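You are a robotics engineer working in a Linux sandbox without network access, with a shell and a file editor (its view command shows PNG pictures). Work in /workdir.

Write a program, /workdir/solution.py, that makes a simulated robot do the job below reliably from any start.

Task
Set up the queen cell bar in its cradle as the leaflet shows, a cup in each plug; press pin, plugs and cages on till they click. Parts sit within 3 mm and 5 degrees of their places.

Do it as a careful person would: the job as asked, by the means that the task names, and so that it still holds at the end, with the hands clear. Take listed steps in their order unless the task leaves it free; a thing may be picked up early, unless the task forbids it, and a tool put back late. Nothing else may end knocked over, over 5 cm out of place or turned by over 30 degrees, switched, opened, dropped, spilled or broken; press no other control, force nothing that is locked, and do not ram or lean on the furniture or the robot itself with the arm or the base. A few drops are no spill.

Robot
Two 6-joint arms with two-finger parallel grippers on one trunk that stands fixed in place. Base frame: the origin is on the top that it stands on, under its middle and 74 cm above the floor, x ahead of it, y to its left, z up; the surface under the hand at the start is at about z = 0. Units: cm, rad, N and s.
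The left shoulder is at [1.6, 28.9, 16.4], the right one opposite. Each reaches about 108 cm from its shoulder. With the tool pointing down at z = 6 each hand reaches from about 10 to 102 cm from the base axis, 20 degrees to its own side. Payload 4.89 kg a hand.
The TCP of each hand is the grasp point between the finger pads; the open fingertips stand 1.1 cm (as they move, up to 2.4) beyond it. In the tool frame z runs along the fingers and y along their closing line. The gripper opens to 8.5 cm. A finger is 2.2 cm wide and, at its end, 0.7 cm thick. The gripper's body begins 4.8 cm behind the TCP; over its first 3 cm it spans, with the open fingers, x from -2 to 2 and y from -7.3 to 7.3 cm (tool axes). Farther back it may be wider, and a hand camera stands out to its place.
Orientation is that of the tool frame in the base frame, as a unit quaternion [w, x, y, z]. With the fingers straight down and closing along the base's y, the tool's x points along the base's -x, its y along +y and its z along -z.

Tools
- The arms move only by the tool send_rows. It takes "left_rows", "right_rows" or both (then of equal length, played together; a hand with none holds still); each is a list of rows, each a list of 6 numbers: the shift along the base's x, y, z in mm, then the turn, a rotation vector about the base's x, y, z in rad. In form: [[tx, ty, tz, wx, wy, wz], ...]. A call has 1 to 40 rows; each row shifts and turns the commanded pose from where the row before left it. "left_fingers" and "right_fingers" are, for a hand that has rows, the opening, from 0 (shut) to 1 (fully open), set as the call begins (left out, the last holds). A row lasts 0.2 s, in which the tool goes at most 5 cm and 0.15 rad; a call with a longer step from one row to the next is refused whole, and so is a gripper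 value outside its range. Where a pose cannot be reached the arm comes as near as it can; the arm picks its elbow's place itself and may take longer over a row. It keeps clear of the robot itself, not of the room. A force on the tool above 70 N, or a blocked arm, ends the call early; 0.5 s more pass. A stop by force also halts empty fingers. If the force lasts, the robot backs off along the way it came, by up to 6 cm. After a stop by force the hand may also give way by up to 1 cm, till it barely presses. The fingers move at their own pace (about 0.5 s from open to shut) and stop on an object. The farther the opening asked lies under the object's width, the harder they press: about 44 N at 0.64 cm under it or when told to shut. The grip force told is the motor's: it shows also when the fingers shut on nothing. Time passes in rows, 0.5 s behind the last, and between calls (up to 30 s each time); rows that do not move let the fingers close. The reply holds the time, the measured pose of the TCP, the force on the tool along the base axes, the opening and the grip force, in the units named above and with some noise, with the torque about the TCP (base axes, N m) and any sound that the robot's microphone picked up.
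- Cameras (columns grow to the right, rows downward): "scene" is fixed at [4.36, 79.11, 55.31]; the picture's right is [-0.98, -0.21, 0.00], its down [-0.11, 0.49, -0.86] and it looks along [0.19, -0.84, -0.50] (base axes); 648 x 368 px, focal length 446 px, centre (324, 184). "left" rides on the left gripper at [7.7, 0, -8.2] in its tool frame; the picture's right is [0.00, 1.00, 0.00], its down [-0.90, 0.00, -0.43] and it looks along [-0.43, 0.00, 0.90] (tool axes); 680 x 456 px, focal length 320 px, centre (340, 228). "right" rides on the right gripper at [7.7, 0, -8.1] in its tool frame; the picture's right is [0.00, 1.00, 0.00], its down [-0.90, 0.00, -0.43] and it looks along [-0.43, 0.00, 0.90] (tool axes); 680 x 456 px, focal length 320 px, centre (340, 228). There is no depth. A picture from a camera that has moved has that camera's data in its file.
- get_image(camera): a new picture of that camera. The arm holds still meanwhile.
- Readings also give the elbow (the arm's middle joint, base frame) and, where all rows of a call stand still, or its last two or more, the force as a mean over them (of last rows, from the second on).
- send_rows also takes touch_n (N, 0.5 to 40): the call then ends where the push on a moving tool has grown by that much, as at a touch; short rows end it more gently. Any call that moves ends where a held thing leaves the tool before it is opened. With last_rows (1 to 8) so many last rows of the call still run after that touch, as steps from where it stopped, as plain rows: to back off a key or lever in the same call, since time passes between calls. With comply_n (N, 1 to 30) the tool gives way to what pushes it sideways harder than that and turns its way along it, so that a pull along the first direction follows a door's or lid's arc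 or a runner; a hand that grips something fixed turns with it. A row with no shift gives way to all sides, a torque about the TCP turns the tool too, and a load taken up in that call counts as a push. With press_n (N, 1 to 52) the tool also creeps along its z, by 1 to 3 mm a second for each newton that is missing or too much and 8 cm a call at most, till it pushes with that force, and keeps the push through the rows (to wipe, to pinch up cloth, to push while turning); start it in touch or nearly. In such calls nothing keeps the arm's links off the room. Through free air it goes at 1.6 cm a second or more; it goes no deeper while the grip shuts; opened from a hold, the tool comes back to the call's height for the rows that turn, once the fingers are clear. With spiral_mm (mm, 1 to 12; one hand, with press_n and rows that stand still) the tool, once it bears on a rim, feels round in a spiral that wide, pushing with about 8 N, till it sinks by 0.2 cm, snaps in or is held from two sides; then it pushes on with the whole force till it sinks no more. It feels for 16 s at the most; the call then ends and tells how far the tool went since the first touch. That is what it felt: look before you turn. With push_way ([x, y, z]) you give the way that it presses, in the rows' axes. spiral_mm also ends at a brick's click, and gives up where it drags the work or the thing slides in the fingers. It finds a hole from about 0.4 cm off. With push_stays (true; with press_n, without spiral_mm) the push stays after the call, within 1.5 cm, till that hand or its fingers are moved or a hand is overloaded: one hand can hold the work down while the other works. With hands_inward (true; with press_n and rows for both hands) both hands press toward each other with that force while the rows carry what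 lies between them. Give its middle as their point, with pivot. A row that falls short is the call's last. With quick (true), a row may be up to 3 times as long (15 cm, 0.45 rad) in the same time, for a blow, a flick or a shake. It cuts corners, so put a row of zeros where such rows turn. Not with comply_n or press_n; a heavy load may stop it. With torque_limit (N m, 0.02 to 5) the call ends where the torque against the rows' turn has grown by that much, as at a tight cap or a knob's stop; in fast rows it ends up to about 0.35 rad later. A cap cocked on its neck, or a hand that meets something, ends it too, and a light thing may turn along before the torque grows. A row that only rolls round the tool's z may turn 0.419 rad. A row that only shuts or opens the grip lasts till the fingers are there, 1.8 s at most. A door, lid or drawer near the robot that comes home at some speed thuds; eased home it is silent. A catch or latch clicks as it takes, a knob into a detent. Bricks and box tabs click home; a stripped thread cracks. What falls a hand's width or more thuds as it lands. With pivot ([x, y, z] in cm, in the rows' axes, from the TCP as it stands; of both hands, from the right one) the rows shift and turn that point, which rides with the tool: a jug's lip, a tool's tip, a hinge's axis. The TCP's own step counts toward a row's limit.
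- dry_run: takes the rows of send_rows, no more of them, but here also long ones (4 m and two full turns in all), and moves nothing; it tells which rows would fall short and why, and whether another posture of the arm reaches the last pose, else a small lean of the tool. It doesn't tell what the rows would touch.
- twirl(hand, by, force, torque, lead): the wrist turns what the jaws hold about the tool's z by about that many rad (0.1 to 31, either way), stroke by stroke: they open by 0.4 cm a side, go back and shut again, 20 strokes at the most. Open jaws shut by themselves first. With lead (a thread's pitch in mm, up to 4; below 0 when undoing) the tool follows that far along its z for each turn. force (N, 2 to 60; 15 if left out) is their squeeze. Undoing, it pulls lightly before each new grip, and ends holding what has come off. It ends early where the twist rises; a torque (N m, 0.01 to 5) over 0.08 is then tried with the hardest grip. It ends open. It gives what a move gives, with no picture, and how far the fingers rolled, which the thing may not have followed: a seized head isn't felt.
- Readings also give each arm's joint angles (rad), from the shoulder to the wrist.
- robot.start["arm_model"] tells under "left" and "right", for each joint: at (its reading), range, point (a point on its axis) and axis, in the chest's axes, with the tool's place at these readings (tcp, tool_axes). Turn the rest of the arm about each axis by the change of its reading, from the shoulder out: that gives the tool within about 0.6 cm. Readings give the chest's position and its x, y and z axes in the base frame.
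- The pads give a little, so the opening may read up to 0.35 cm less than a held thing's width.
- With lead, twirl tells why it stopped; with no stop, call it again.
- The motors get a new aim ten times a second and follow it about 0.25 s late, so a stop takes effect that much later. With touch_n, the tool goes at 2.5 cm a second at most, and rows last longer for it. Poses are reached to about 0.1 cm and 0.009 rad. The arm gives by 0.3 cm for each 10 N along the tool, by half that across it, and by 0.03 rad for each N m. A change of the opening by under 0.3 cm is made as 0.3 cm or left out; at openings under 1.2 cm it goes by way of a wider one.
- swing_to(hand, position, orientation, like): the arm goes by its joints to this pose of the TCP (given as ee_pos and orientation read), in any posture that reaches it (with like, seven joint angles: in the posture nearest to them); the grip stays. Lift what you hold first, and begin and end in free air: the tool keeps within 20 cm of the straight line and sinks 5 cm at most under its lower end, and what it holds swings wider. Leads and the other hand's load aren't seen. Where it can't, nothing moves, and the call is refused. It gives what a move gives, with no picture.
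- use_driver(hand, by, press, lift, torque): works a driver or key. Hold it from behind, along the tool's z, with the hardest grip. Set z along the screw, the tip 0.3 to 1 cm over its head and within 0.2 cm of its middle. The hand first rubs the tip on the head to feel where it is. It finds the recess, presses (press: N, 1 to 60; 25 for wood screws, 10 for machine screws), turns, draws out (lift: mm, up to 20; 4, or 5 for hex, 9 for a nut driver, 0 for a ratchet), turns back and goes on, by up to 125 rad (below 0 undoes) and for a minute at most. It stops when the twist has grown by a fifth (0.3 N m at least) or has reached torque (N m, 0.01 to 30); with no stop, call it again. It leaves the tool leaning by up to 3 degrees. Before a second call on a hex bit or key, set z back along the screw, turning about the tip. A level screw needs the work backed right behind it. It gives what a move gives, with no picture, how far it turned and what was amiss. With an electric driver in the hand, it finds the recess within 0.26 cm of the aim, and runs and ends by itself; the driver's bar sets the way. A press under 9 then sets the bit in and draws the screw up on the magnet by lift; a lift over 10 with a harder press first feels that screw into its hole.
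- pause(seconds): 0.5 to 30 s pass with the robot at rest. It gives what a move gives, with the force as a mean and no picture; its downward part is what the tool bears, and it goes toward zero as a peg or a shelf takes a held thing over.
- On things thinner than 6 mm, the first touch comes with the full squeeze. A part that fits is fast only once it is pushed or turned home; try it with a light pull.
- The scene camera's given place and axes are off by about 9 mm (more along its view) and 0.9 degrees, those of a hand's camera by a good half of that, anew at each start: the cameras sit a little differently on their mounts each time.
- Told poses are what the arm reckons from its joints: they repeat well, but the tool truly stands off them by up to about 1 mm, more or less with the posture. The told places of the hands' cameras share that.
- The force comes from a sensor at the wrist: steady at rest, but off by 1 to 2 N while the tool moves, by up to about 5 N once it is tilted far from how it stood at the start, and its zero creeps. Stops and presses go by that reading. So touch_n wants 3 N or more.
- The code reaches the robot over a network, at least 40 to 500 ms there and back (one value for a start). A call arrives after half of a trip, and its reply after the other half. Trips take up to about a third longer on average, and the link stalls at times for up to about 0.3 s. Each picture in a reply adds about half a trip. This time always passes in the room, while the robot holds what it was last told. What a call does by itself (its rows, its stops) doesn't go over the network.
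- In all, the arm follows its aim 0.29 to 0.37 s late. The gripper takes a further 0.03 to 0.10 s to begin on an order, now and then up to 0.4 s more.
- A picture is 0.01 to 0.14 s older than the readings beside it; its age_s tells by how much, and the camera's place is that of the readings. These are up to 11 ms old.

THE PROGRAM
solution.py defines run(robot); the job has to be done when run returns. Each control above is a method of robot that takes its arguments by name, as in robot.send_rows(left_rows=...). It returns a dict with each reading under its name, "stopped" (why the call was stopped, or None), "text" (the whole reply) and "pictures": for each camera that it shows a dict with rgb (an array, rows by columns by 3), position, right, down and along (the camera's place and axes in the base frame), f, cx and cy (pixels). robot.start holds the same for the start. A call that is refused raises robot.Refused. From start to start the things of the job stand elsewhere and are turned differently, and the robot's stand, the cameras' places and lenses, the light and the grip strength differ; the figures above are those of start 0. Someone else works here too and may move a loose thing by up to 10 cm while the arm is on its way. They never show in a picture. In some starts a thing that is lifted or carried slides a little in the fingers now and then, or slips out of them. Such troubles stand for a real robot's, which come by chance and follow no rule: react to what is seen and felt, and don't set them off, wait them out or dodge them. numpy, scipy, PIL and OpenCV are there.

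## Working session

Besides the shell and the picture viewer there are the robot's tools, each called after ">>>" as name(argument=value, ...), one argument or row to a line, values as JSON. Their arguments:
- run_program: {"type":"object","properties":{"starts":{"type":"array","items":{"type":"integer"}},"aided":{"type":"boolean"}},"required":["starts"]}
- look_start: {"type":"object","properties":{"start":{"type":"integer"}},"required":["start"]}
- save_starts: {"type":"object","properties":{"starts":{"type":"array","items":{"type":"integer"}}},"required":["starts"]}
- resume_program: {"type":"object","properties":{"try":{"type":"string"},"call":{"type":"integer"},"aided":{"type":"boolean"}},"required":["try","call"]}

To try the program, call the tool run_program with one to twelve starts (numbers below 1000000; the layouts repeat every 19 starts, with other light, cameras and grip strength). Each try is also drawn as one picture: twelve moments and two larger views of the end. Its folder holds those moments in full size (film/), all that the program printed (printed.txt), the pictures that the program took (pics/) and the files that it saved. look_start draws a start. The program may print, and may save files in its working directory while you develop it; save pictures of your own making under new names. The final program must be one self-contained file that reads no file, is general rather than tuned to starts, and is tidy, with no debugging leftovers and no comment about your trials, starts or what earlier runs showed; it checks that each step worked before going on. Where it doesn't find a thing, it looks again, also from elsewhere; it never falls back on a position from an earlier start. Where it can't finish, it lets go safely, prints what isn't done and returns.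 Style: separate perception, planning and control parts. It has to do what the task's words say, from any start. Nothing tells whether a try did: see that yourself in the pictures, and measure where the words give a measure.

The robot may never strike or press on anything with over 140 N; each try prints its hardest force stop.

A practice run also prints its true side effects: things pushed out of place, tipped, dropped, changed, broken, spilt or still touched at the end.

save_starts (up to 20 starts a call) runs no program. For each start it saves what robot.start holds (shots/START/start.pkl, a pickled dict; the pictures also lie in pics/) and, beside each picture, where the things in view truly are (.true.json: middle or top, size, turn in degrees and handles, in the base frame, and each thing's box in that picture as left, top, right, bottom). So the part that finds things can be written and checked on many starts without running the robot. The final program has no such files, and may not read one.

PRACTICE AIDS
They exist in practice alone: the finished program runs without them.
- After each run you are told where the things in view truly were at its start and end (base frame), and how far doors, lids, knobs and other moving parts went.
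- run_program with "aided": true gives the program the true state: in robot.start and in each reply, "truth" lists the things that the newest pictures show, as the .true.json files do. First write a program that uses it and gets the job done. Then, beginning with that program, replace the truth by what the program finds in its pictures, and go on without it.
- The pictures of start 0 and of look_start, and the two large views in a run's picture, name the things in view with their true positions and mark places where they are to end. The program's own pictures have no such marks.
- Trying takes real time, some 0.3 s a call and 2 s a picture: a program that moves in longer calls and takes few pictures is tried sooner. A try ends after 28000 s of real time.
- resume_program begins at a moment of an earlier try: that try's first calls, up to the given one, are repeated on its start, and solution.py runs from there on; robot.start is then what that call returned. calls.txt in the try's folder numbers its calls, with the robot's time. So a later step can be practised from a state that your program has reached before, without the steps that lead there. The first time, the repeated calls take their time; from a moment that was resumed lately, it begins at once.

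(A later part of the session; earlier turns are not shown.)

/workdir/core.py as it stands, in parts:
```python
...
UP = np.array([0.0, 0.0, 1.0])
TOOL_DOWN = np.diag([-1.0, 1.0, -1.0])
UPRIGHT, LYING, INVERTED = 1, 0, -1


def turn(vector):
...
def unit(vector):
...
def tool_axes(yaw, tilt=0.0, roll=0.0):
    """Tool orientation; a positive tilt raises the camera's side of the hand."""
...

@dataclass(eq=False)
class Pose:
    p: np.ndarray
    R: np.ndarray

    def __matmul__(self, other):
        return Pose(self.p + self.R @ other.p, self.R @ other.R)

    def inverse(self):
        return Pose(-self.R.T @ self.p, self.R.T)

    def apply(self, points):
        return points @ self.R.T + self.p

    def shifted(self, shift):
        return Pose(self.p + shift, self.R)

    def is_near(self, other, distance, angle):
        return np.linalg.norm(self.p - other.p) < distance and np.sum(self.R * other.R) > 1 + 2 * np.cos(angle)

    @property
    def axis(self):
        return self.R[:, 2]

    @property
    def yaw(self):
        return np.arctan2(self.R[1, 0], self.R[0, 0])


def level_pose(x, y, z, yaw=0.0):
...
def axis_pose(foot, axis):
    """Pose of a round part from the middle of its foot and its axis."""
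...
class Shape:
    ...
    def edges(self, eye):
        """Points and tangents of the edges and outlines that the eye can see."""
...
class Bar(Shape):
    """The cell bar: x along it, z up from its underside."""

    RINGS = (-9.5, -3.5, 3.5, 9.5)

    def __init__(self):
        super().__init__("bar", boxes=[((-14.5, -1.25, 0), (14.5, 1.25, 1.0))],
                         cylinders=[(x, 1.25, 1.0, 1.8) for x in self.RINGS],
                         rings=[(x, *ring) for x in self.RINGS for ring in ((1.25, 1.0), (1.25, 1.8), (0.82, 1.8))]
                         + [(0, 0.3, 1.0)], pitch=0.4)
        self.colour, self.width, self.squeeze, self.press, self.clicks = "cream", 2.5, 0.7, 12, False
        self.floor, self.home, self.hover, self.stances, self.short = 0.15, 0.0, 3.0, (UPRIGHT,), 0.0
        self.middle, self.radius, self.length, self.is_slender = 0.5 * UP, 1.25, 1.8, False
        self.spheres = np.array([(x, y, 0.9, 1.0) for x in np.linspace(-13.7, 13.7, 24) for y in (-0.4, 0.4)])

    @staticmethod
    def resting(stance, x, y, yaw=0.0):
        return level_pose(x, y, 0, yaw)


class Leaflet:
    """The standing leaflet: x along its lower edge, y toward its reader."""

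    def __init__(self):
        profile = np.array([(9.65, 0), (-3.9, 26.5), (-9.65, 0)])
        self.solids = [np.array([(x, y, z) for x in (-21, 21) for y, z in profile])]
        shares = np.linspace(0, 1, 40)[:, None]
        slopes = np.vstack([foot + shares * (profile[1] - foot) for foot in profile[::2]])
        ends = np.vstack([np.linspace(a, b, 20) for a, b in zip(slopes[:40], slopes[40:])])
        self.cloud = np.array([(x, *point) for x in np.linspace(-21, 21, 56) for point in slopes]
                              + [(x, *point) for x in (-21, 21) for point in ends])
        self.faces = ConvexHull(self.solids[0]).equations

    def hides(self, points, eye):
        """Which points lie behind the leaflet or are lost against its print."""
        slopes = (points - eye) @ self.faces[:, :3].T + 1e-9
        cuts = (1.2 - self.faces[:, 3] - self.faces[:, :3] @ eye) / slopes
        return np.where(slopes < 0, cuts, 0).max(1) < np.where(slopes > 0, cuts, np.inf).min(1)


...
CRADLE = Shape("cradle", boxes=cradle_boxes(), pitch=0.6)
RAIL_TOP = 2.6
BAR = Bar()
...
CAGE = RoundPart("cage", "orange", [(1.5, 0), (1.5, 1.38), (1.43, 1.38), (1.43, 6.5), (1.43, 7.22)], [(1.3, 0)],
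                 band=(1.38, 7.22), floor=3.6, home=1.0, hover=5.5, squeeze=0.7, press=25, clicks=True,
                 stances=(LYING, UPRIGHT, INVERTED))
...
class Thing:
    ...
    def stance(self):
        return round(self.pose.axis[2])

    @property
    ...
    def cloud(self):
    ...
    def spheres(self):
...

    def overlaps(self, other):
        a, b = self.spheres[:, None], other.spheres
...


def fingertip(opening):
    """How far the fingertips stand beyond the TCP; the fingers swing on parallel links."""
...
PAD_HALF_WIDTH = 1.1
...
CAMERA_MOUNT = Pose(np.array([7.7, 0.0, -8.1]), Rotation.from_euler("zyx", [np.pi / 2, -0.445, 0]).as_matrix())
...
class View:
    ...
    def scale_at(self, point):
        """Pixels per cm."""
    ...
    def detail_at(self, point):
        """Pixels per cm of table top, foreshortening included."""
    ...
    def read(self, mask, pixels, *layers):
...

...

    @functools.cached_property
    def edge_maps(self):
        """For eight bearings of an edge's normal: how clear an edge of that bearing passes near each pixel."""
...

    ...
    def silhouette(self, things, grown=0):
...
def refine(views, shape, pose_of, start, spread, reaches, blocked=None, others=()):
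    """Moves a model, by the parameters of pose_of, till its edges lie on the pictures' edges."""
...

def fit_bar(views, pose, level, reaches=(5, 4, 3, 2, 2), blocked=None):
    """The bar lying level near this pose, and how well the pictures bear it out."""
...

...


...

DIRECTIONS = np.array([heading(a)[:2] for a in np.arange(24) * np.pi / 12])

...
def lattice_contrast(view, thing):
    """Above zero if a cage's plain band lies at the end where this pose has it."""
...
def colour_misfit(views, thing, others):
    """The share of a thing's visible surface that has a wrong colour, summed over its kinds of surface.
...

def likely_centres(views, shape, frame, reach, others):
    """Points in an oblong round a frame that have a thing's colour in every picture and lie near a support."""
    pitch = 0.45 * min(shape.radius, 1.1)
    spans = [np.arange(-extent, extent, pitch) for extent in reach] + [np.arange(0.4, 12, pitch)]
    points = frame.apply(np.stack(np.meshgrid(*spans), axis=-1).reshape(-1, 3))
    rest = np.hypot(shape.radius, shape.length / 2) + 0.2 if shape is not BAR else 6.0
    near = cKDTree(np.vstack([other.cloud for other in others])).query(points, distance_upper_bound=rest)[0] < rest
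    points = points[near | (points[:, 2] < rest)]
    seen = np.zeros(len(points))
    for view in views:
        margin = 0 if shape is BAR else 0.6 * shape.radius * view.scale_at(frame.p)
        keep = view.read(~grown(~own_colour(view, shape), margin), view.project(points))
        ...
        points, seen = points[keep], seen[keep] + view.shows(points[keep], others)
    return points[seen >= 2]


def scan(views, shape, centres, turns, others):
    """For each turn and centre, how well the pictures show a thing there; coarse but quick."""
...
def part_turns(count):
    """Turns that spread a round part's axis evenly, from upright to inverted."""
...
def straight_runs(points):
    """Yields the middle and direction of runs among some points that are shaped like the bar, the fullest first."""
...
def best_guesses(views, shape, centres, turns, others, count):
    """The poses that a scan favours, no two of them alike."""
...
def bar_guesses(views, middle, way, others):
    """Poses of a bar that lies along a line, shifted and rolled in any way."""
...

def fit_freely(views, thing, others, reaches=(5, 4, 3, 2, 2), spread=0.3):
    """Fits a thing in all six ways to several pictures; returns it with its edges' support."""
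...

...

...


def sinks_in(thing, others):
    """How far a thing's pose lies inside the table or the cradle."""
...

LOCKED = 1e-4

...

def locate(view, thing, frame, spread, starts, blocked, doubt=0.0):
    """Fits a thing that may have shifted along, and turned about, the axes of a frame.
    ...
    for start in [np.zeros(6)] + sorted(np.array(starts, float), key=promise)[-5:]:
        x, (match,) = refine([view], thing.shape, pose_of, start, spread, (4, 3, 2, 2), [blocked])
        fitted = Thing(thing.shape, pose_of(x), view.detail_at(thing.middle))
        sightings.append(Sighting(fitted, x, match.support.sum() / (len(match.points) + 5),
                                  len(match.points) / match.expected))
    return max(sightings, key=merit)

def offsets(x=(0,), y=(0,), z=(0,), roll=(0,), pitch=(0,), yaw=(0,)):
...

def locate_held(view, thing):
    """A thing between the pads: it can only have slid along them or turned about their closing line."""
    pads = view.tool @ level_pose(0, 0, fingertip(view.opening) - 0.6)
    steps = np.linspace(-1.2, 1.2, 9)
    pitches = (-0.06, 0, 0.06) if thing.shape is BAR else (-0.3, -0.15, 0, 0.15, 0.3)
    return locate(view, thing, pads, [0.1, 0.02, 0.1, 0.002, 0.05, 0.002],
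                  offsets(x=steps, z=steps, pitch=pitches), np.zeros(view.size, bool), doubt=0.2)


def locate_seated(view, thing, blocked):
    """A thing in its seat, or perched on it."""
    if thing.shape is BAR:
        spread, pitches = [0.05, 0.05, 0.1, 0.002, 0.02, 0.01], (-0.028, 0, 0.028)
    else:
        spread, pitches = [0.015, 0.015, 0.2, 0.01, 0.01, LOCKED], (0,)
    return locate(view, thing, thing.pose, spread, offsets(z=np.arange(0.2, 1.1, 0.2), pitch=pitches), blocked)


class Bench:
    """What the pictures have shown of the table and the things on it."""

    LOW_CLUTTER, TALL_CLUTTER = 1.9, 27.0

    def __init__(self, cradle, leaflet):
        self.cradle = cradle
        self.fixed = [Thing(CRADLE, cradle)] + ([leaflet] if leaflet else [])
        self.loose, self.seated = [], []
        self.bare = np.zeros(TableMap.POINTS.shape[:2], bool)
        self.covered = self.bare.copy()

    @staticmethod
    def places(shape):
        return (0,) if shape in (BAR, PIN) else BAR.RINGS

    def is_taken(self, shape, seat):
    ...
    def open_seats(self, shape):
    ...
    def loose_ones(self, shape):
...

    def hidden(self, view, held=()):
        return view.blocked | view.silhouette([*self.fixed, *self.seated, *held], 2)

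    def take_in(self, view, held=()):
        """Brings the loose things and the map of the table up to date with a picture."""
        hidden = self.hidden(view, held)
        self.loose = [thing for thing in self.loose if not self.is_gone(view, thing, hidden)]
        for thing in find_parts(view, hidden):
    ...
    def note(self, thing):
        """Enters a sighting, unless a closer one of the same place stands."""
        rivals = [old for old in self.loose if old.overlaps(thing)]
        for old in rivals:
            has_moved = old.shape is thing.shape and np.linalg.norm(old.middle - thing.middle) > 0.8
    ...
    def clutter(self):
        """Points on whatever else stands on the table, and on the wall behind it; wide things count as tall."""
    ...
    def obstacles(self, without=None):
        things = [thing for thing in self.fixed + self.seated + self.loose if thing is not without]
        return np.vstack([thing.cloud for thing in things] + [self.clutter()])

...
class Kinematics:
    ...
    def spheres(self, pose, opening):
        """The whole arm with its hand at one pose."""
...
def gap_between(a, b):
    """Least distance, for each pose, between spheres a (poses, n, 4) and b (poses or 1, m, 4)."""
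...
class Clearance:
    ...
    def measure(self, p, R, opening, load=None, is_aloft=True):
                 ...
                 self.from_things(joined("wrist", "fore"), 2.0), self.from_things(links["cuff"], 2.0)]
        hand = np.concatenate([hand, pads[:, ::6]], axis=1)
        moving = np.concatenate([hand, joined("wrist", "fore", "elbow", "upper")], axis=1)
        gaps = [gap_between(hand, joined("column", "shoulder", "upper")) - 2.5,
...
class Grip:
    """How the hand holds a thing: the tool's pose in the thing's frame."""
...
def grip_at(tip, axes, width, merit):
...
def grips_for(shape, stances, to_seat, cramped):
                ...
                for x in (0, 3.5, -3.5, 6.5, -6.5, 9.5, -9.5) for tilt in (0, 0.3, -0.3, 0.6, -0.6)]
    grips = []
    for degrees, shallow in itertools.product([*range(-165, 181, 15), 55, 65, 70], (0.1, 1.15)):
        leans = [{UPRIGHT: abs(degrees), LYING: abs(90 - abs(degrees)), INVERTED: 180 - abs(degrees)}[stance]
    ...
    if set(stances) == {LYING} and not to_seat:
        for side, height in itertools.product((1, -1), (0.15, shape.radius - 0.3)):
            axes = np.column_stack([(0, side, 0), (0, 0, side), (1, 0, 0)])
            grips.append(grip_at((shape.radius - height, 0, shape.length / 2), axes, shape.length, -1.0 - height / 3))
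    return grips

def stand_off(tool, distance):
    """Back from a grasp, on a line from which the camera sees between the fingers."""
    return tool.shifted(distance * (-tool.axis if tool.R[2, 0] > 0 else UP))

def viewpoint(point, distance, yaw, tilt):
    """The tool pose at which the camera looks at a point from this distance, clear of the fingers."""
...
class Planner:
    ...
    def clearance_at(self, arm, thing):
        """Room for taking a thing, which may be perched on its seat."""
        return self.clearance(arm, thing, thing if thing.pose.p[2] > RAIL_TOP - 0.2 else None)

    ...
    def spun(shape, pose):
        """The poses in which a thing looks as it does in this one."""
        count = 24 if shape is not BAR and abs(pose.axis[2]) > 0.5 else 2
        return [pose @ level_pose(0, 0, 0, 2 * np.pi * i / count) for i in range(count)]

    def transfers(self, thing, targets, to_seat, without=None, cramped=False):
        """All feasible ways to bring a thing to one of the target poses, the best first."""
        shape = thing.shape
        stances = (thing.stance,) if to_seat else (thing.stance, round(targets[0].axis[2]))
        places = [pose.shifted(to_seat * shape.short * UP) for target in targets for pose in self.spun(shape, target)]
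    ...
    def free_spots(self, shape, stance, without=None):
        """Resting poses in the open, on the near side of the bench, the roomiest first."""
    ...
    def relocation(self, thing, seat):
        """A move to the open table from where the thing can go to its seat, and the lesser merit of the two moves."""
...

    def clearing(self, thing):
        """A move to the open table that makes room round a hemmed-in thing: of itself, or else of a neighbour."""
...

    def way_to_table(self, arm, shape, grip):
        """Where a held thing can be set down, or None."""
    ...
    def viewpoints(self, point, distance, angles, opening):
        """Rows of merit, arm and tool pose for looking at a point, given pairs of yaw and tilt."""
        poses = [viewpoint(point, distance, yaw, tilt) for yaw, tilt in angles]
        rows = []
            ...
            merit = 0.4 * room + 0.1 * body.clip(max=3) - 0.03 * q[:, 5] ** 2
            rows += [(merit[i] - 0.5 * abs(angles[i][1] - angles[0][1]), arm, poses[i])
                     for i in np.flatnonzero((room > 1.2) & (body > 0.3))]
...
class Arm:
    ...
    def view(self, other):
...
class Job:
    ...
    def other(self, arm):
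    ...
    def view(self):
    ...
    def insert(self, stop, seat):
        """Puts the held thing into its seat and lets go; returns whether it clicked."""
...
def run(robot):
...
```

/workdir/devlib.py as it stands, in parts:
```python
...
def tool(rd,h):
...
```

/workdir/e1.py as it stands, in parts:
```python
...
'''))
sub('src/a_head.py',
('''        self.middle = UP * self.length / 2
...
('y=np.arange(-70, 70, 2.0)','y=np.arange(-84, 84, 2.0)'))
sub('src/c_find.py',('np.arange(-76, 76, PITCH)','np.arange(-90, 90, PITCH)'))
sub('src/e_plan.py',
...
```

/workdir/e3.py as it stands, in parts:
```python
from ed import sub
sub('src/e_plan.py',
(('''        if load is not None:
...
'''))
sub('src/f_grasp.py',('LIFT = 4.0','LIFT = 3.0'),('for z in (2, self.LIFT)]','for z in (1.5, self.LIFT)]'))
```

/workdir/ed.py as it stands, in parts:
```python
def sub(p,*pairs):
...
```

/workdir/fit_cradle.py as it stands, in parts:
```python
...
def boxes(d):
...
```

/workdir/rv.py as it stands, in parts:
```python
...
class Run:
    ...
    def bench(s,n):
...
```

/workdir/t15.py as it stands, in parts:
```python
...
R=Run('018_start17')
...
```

```bash
cd /workdir && python - <<'E'
from ed import sub
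# ---------- shapes
sub('src/a_head.py',
(("""    @staticmethod
    def resting(stance, x, y, yaw=0.0):""","class Leaflet"),'''    def rolled(self, roll, x, y, yaw):
        """Its pose when it touches the table rolled about its length, given its middle."""
        axes = turn(UP * yaw) @ turn((roll, 0, 0))
        return Pose((x, y, -(self.cloud @ axes[2]).min()) - axes @ self.middle * (1, 1, 0), axes)

    def resting(self, stance, x, y, yaw=0.0):
        return self.rolled((1 - stance) * np.pi / 2, x, y, yaw)


'''),
("""    RINGS = (-9.5, -3.5, 3.5, 9.5)
""","""    RINGS = (-9.5, -3.5, 3.5, 9.5)
    TIPPING = {LYING: np.radians(46), INVERTED: np.radians(126)}  # rolls from which it falls on toward upright
"""),
("        return round(self.pose.axis[2])\n","        return int(np.sign(self.pose.axis[2])) if abs(self.pose.axis[2]) > 0.7 else LYING\n"),
("""    def overlaps(self, other):""","""    @property
    def flipped(self):
        return Thing(self.shape, axis_pose(self.pose.apply(2 * self.shape.middle), -self.pose.axis), self.detail)

    def overlaps(self, other):"""),
)
# ---------- finding
sub('src/c_find.py',(("def fit_bar(","DIRECTIONS = "),""))
sub('src/c_world.py',
(("LOCKED = 1e-4","@dataclass"),""),
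(("@dataclass(eq=False)\nclass Sighting","def locate("),'''@dataclass(eq=False)
class Sighting:
    """A thing fitted to pictures, with how far it moved from the guess and the matches of its edges."""

    thing: Thing
    offset: np.ndarray
    matches: list

    @property
    def support(self):
        """From 0 to 1, how well its edges agree with the pictures."""
        support = np.concatenate([match.support for match in self.matches])
        return support.sum() / (len(support) + 0.05 * self.matches[0].expected)

    @property
    def evidence(self):
        """Like the support, but growing with the edges explained, so that it tells a round part's ends apart."""
        shape = self.thing.shape
        gains = [(match.support - 0.45).sum() / len(shape.rims[0][0])
                 + (lattice_contrast(match.view, self.thing) if shape is CAGE else 0) for match in self.matches]
        return np.mean(gains)

    def is_in(self, seat):
        """Whether no part of it stands clearly higher than it does in its seat."""
        rise = self.thing.cloud[:, 2].max() - Thing(self.thing.shape, seat).cloud[:, 2].max()
        return rise < 0.35 and np.linalg.norm(self.thing.pose.p - seat.p) < 0.6


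'''),
("""        x, (match,) = refine([view], thing.shape, pose_of, start, spread, (4, 3, 2, 2), [blocked])
        fitted = Thing(thing.shape, pose_of(x), view.detail_at(thing.middle))
        sightings.append(Sighting(fitted, x, match.support.sum() / (len(match.points) + 5),
                                  len(match.points) / match.expected))
""","""        x, matches = refine([view], thing.shape, pose_of, start, spread, (4, 3, 2, 2), [blocked])
        sightings.append(Sighting(Thing(thing.shape, pose_of(x), view.detail_at(thing.middle)), x, matches))
"""),
(("def locate_held(","class Bench:"),'''def locate_held(view, thing):
    """A thing between the pads: it can only have slid along them or turned about their closing line.

    One picture shows a slide in one direction only.  It is taken to be downward, unless that is along the line of sight.
    """
    centre, closing = view.tool.apply(UP * (fingertip(view.opening) - 0.6)), view.tool.R[:, 1]
    across, down = unit(np.cross(closing, centre - view.pose.p)), unit(closing * closing[2] - UP)
    way = down if abs(down @ across) > 0.45 else across
    pads = Pose(centre, np.column_stack([way, closing, np.cross(way, closing)]))
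    pitches = (-0.06, 0, 0.06) if thing.shape is BAR else (-0.3, -0.15, 0, 0.15, 0.3)
    return locate(view, thing, pads, [0.1, 0.02, LOCKED, 0.002, 0.05, 0.002],
                  offsets(x=np.linspace(-1.2, 1.2, 17), pitch=pitches), np.zeros(view.size, bool), doubt=0.2)


def locate_seated(view, thing, blocked):
    """A round part in its seat, or perched on it."""
    return locate(view, thing, thing.pose, [0.015, 0.015, 0.2, 0.01, 0.01, LOCKED], offsets(z=np.arange(0.2, 1.1, 0.2)), blocked)


def locate_freely(views, thing, others):
    """A thing fitted in all six ways to several pictures."""
    shape = thing.shape
    frame = Pose(thing.middle, thing.pose.R)

    def pose_of(x):
        return frame @ Pose(x[:3], turn(x[3:])) @ Pose(-shape.middle, np.eye(3))

    spread = [0.3] * 4 + ([0.04, 0.04] if shape is BAR else [0.3, LOCKED])
    x, matches = refine(views, shape, pose_of, np.zeros(6), spread, (5, 4, 3, 2, 2), None, others)
    return Sighting(Thing(shape, pose_of(x), max(view.detail_at(thing.middle) for view in views)), x, matches)


#STRAY
'''),
("""        self.loose, self.seated = [], []
""","""        self.loose, self.seated = [], []
        self.out_of_bounds = np.zeros((0, 3))  # where a fallen thing may stand, till it is found
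"""),
("""    def hidden(self, view, held=()):
        return view.blocked | view.silhouette([*self.fixed, *self.seated, *held], 2)

    def take_in(self, view, held=()):""","""    def from_cradle(self, points):
        \"\"\"How far the nearest of some points lies beside the cradle.\"\"\"
        return np.linalg.norm((np.abs(self.cradle.inverse().apply(points)[..., :2]) - CRADLE.boxes[0][1][:2]).clip(0), axis=-1).min()

    def strays(self):
        \"\"\"The loose round parts that lie on the cradle.\"\"\"
        return [thing for thing in self.loose if thing.shape is not BAR and self.from_cradle(thing.cloud) == 0]

    def seat_under(self, thing):
        \"\"\"The open seat in which a loose thing stands, or None.\"\"\"
        return next((seat for seat in self.open_seats(thing.shape) if thing.pose.axis[2] > 0.95
                     and np.linalg.norm((thing.pose.p - seat.p) * (1, 1, 0.3)) < 0.4), None)

    def fence_off(self, point, height):
        \"\"\"Counts the space round a point and over the cradle as taken, up to a height.\"\"\"
        grid = np.array(offsets(np.arange(-18, 19, 2.0), np.arange(-8, 9, 2.0), np.arange(height, 0, -2.5)))[:, :3]
        self.out_of_bounds = np.vstack([self.cradle.apply(grid), point * (1, 1, 0) + grid * (0.55, 1.25, 1)])

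    def take_in(self, view):"""),
("        hidden = self.hidden(view, held)\n","        hidden = view.blocked | view.silhouette(self.fixed + self.seated, 2)\n"),
("        rivals = [old for old in self.loose if old.overlaps(thing)]\n","        rivals = [old for old in self.loose if old.overlaps(thing) and old.shape is not BAR]\n"),
("[self.clutter()])","[self.clutter(), self.out_of_bounds])"),
)
sub('src/c_stray.py',(("def fit_freely(","def sinks_in"),""),(("def sinks_in(",None),'''def sinks_in(thing, cradle):
    """How far a thing's pose lies inside the table or the cradle."""
    local = cradle.inverse().apply(thing.cloud)
    return max(-local[:, 2].min(), *(np.minimum(local - lo, hi - local).min(1).max() for lo, hi in np.array(CRADLE.boxes)))


def settled(thing):
    """The thing in its exact resting pose if it is all but in one, else as it is."""
    shape, pose = thing.shape, thing.pose
    if shape is not BAR:
        pose = axis_pose(pose.p, pose.axis)
    elif pose.R[2, 1] < 0:
        pose = pose @ level_pose(0, 0, 0, np.pi)
    thing, way = Thing(shape, pose, thing.detail), pose.R[:, 0] if shape is BAR else pose.axis
    rest = Thing(shape, shape.resting(thing.stance, *thing.middle[:2], np.arctan2(way[1], way[0])), thing.detail)
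    is_resting = rest.pose.axis @ pose.axis > 0.992 and np.abs(rest.spheres - thing.spheres).max() < 0.3
    return rest if is_resting else thing


def find_anyhow(views, shape, point, reach, bench):
    """One more thing of a kind near a point, in any pose and on whatever it lies, from several pictures; or None."""
    others = bench.fixed + bench.seated + bench.loose

    def fitted(guesses):
        return [locate_freely(views, guess, others) for guess in guesses]

    def merit(sighting):
        thing = sighting.thing
        is_known = any(other.overlaps(thing) for other in bench.loose + bench.seated + bench.mirages if other.shape is shape)
        return (sighting.support - 0.5 * colour_misfit(views, thing, others) - is_known
                - max(0, sinks_in(thing, bench.cradle) - 0.12) / shape.radius)

    centres = likely_centres(views, shape, point, reach, others)
    sightings = fitted(Thing(shape, seat.shifted(0.2 * UP)) for seat in bench.open_seats(shape))
    if shape is BAR:
        for middle, way in itertools.islice(straight_runs(centres), 8):
            first = fitted(bar_guesses(views, middle, way, others))
            best = max(first, key=lambda sighting: sighting.support)
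            if best.support > 0.3:
                sightings += first + fitted(bar_guesses(views, best.thing.middle, best.thing.pose.R[:, 0], others))
    elif len(centres):
        if len(centres) > 500:
            centres = centres[np.argsort(-scan(views, shape, centres, part_turns(20), others).max(0))[:500]]
        turns = part_turns(int(16 * (shape.length / shape.radius) ** 2))
        sightings += fitted(best_guesses(views, shape, centres, turns, others, 20))
    best = max((sighting for sighting in sightings if sighting.support > 0.45), key=merit, default=None)
    if not best or merit(best) < 0.44:
        return None
    if shape is not BAR:
        best = max([best, *fitted([best.thing.flipped])], key=lambda sighting: sighting.evidence)
    return settled(best.thing)
'''),
("def likely_centres(views, shape, frame, reach, others):","def likely_centres(views, shape, point, reach, others):"),
('"""Points in an oblong round a frame that have','"""Points round a place that have'),
("""    spans = [np.arange(-extent, extent, pitch) for extent in reach] + [np.arange(0.4, 12, pitch)]
    points = frame.apply(np.stack(np.meshgrid(*spans), axis=-1).reshape(-1, 3))
    rest = np.hypot(shape.radius, shape.length / 2) + 0.2 if shape is not BAR else 6.0
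    near = cKDTree(np.vstack([other.cloud for other in others])).query(points, distance_upper_bound=rest)[0] < rest
    points = points[near | (points[:, 2] < rest)]
""","""    spans = [np.arange(-reach, reach, pitch) + middle for middle in point[:2]]
    points = np.stack(np.meshgrid(*spans, np.arange(0.4, 6 + 6 * (shape is not BAR), pitch)), axis=-1).reshape(-1, 3)
"""),
("view.scale_at(frame.p)","view.scale_at(point)"),
("""    return points[seen >= 2]
""","""    points, rest = points[seen >= 2], 6.0 if shape is BAR else np.hypot(shape.radius, shape.length / 2) + 0.2
    from_things = cKDTree(np.vstack([other.cloud for other in others])).query(points, distance_upper_bound=rest)[0]
    return points[np.minimum(from_things, points[:, 2]) < rest]
"""),
)
s=open('src/c_world.py').read(); a,b=s.split('#STRAY\n')
open('src/c_locate.py','w').write(a.rstrip()+'\n'); open('src/c_world.py','w').write('\n\n'+b)
sub('src/c_world.py',("""        self.loose, self.seated = [], []
""","""        self.loose, self.seated = [], []
        self.mirages = []  # finds that a closer look did not bear out
"""))
sub('src/a_head.py',("UPRIGHT, LYING, INVERTED = 1, 0, -1\n","UPRIGHT, LYING, INVERTED = 1, 0, -1\nLOCKED = 1e-4  # the spread of a fit's parameter that is not to change\n"))
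# ---------- planning
sub('src/e_plan.py',("""        hand = np.concatenate([hand, pads[:, ::6]], axis=1)
""","""        spare.append(np.where((pads[..., 2] - pads[..., 3]).min(1) < -0.1, -1.0, self.FAR))
        hand = np.concatenate([hand, pads[:, ::6]], axis=1)
"""))
sub('src/f_grasp.py',
(("@functools.cache\ndef grips_for","    grips = []\n"),'''def bar_grips(stance, cramped):
    """Grips across the bar from above.  A bar that is to be tipped over is held near its top only."""
    rings, gaps = [(x, 0.08 * abs(x)) for x in BAR.RINGS], [(x, 0.08 * abs(x)) for x in (0, 6.5, -6.5, 12.3, -12.3)]
    if stance == UPRIGHT:
        heights = [(0.55, rings + gaps), (1.1, rings)] if cramped else [(BAR.floor, rings + gaps[:3])]
        return [grip_at((x, 0, z + PAD_HALF_WIDTH * abs(np.sin(tilt))), tool_axes(0, tilt), BAR.width, -cost - 1.5 * abs(tilt))
                for z, spots in heights for x, cost in spots for tilt in (0, 0.3, -0.3, 0.6, -0.6)]
    width, spots, z = (1.0, gaps, 1.4 + 0.4 * cramped) if stance == LYING else (BAR.width, rings + gaps, 1.33)
    back = BAR.resting(stance, 0, 0).inverse()
    return [Grip(back @ grip_at((x, 0, z), tool_axes(yaw), width, 0).tool, width, -cost)
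            for x, cost in spots for yaw in (0, np.pi)]


@functools.cache
def grips_for(shape, stances, to_seat, cramped):
    """The grips in which a thing can be taken from, and set down in, the given stances."""
    if shape is BAR:
        return bar_grips(stances[0], cramped)
'''),
("""        for side, height in itertools.product((1, -1), (0.15, shape.radius - 0.3)):
            axes = np.column_stack([(0, side, 0), (0, 0, side), (1, 0, 0)])
            grips.append(grip_at((shape.radius - height, 0, shape.length / 2), axes, shape.length, -1.0 - height / 3))
""","""        shifts = (0.8, -0.8) if cramped else (0,)
        for side, height, shift in itertools.product((1, -1), (0.15, shape.radius - 0.3), shifts):
            axes = np.column_stack([(0, side, 0), (0, 0, side), (1, 0, 0)])
            grips.append(grip_at((shape.radius - height, shift, shape.length / 2), axes, shape.length, -1.0 - height / 3))
"""),
("    return tool.shifted(distance * (-tool.axis if tool.R[2, 0] > 0 else UP))","    closing = tool.R[:, 1]\n    return tool.shifted(distance * (-tool.axis if tool.R[2, 0] > 0 else unit(UP - closing * closing[2])))"),
("thing if thing.pose.p[2] > RAIL_TOP - 0.2 else None)","thing if self.bench.seat_under(thing) else None)"),
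("        count = 24 if shape is not BAR and abs(pose.axis[2]) > 0.5 else 2\n","        count = 2 if shape is BAR or Thing(shape, pose).stance == LYING else 24\n"),
("(thing.stance, round(targets[0].axis[2]))","(thing.stance, Thing(shape, targets[0]).stance)"),
(("    def clearing(","    def way_to_table"),'''    def plain_move(self, thing, targets):
        """The best way to bring a thing to one of some poses on the table, or None."""
        for cramped in (False, True):
            if targets and (ways := self.transfers(thing, targets, False, None, cramped)):
                return ways[0]
        return None

    def putting_aside(self, thing):
        """A move to the open table, in the stance that the thing is in if it can rest so."""
        stances = sorted(thing.shape.stances, key=lambda stance: abs(stance - thing.stance))
        moves = (self.plain_move(thing, self.free_spots(thing.shape, stance, thing)) for stance in stances[:2])
        return next(filter(None, moves), None)

    def clearing(self, thing):
        """A move to the open table that makes room round a hemmed-in thing: of itself, or else of a neighbour."""
        points = self.bench.obstacles(thing)
        if cKDTree(points[:, :2]).query(thing.cloud[:, :2])[0].min() > 4 and 14 < thing.middle[0] < 54:
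            return None
        gaps = {other: gap_between(thing.spheres[None], other.spheres[None])[0] for other in self.bench.loose}
        near = sorted((other for other in gaps if gaps[other] < 5), key=gaps.get)
        return next(filter(None, map(self.putting_aside, near)), None)

    def righting(self, bar):
        """A move that leans an overturned bar so that it falls a quarter turn toward upright."""
        spots = self.free_spots(BAR, UPRIGHT, bar)
        return self.plain_move(bar, [BAR.rolled(BAR.TIPPING[bar.stance], *spot.p[:2], spot.yaw) for spot in spots])

    def next_transfer(self, shape, seat, busy_arm):
        """The best move toward filling a seat, or None.  The arm that is out is kept in use if it does as well."""
        things = self.bench.loose_ones(shape)
        if shape is BAR and things[0].stance != UPRIGHT:
            return self.righting(things[0]) or self.clearing(things[0])
        ways = [way for thing in things for way in self.transfers(thing, [seat], True)]
        best = max(ways, key=lambda way: way.merit + 0.3 * (way.arm == busy_arm), default=None)
        if best and best.merit > self.GOOD_MERIT:
            return best
        for thing in things:
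            merit, way = self.relocation(thing, seat)
            if merit > (best.merit + 0.8 if best else -np.inf):
                return way
        return best or next(filter(None, map(self.clearing, things)), None)

'''),
("""given pairs of yaw and tilt.\"\"\"""","""given rows of yaw, tilt and cost.\"\"\""""),
("for yaw, tilt in angles]","for yaw, tilt, _ in angles]"),
("merit[i] - 0.5 * abs(angles[i][1] - angles[0][1]), arm","merit[i] - angles[i][2], arm"),
("""@dataclass(eq=False)
class Stop:""",'''def from_above():
    """Rows of yaw, tilt and cost for viewpoints over a place."""
    return [(yaw, tilt, abs(tilt - 0.445)) for yaw in np.arange(12) * np.pi / 6 for tilt in (0.445, 0.15, 0.75)]


def aslant(bearing):
    """Rows of yaw, tilt and cost for viewpoints from which the camera looks down toward a bearing."""
    return [(bearing + swing + back, tilt, abs(swing) + cost) for swing in (0, 0.3, -0.3)
            for back, tilt, cost in ((0, -0.15, 0.1), (0, 0.05, 0.4), (np.pi, 1.05, 0), (np.pi, 0.9, 0.2))]


@dataclass(eq=False)
class Stop:'''),
)
E
python - <<'E'
import sys; sys.path.insert(0,'/workdir')
import subprocess; subprocess.run('python build.py',shell=True)
from core import *
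for tilt in (-0.15,0.445,1.05):
    t=viewpoint(np.zeros(3),24,0,tilt); c=t@CAMERA_MOUNT; print(tilt,t.p.round(1),c.p.round(1),c.axis.round(2))
E
```

```text
-0.15 [-3.  -0.  14.1] [-11.8  -0.   21. ] [ 0.56  0.   -0.83]
0.445 [ 5.5 -0.  13.4] [ 2. -0. 24.] [-0.  0. -1.]
1.05 [12.1 -0.   7.9] [15.3 -0.  18.6] [-0.57  0.   -0.82]
```

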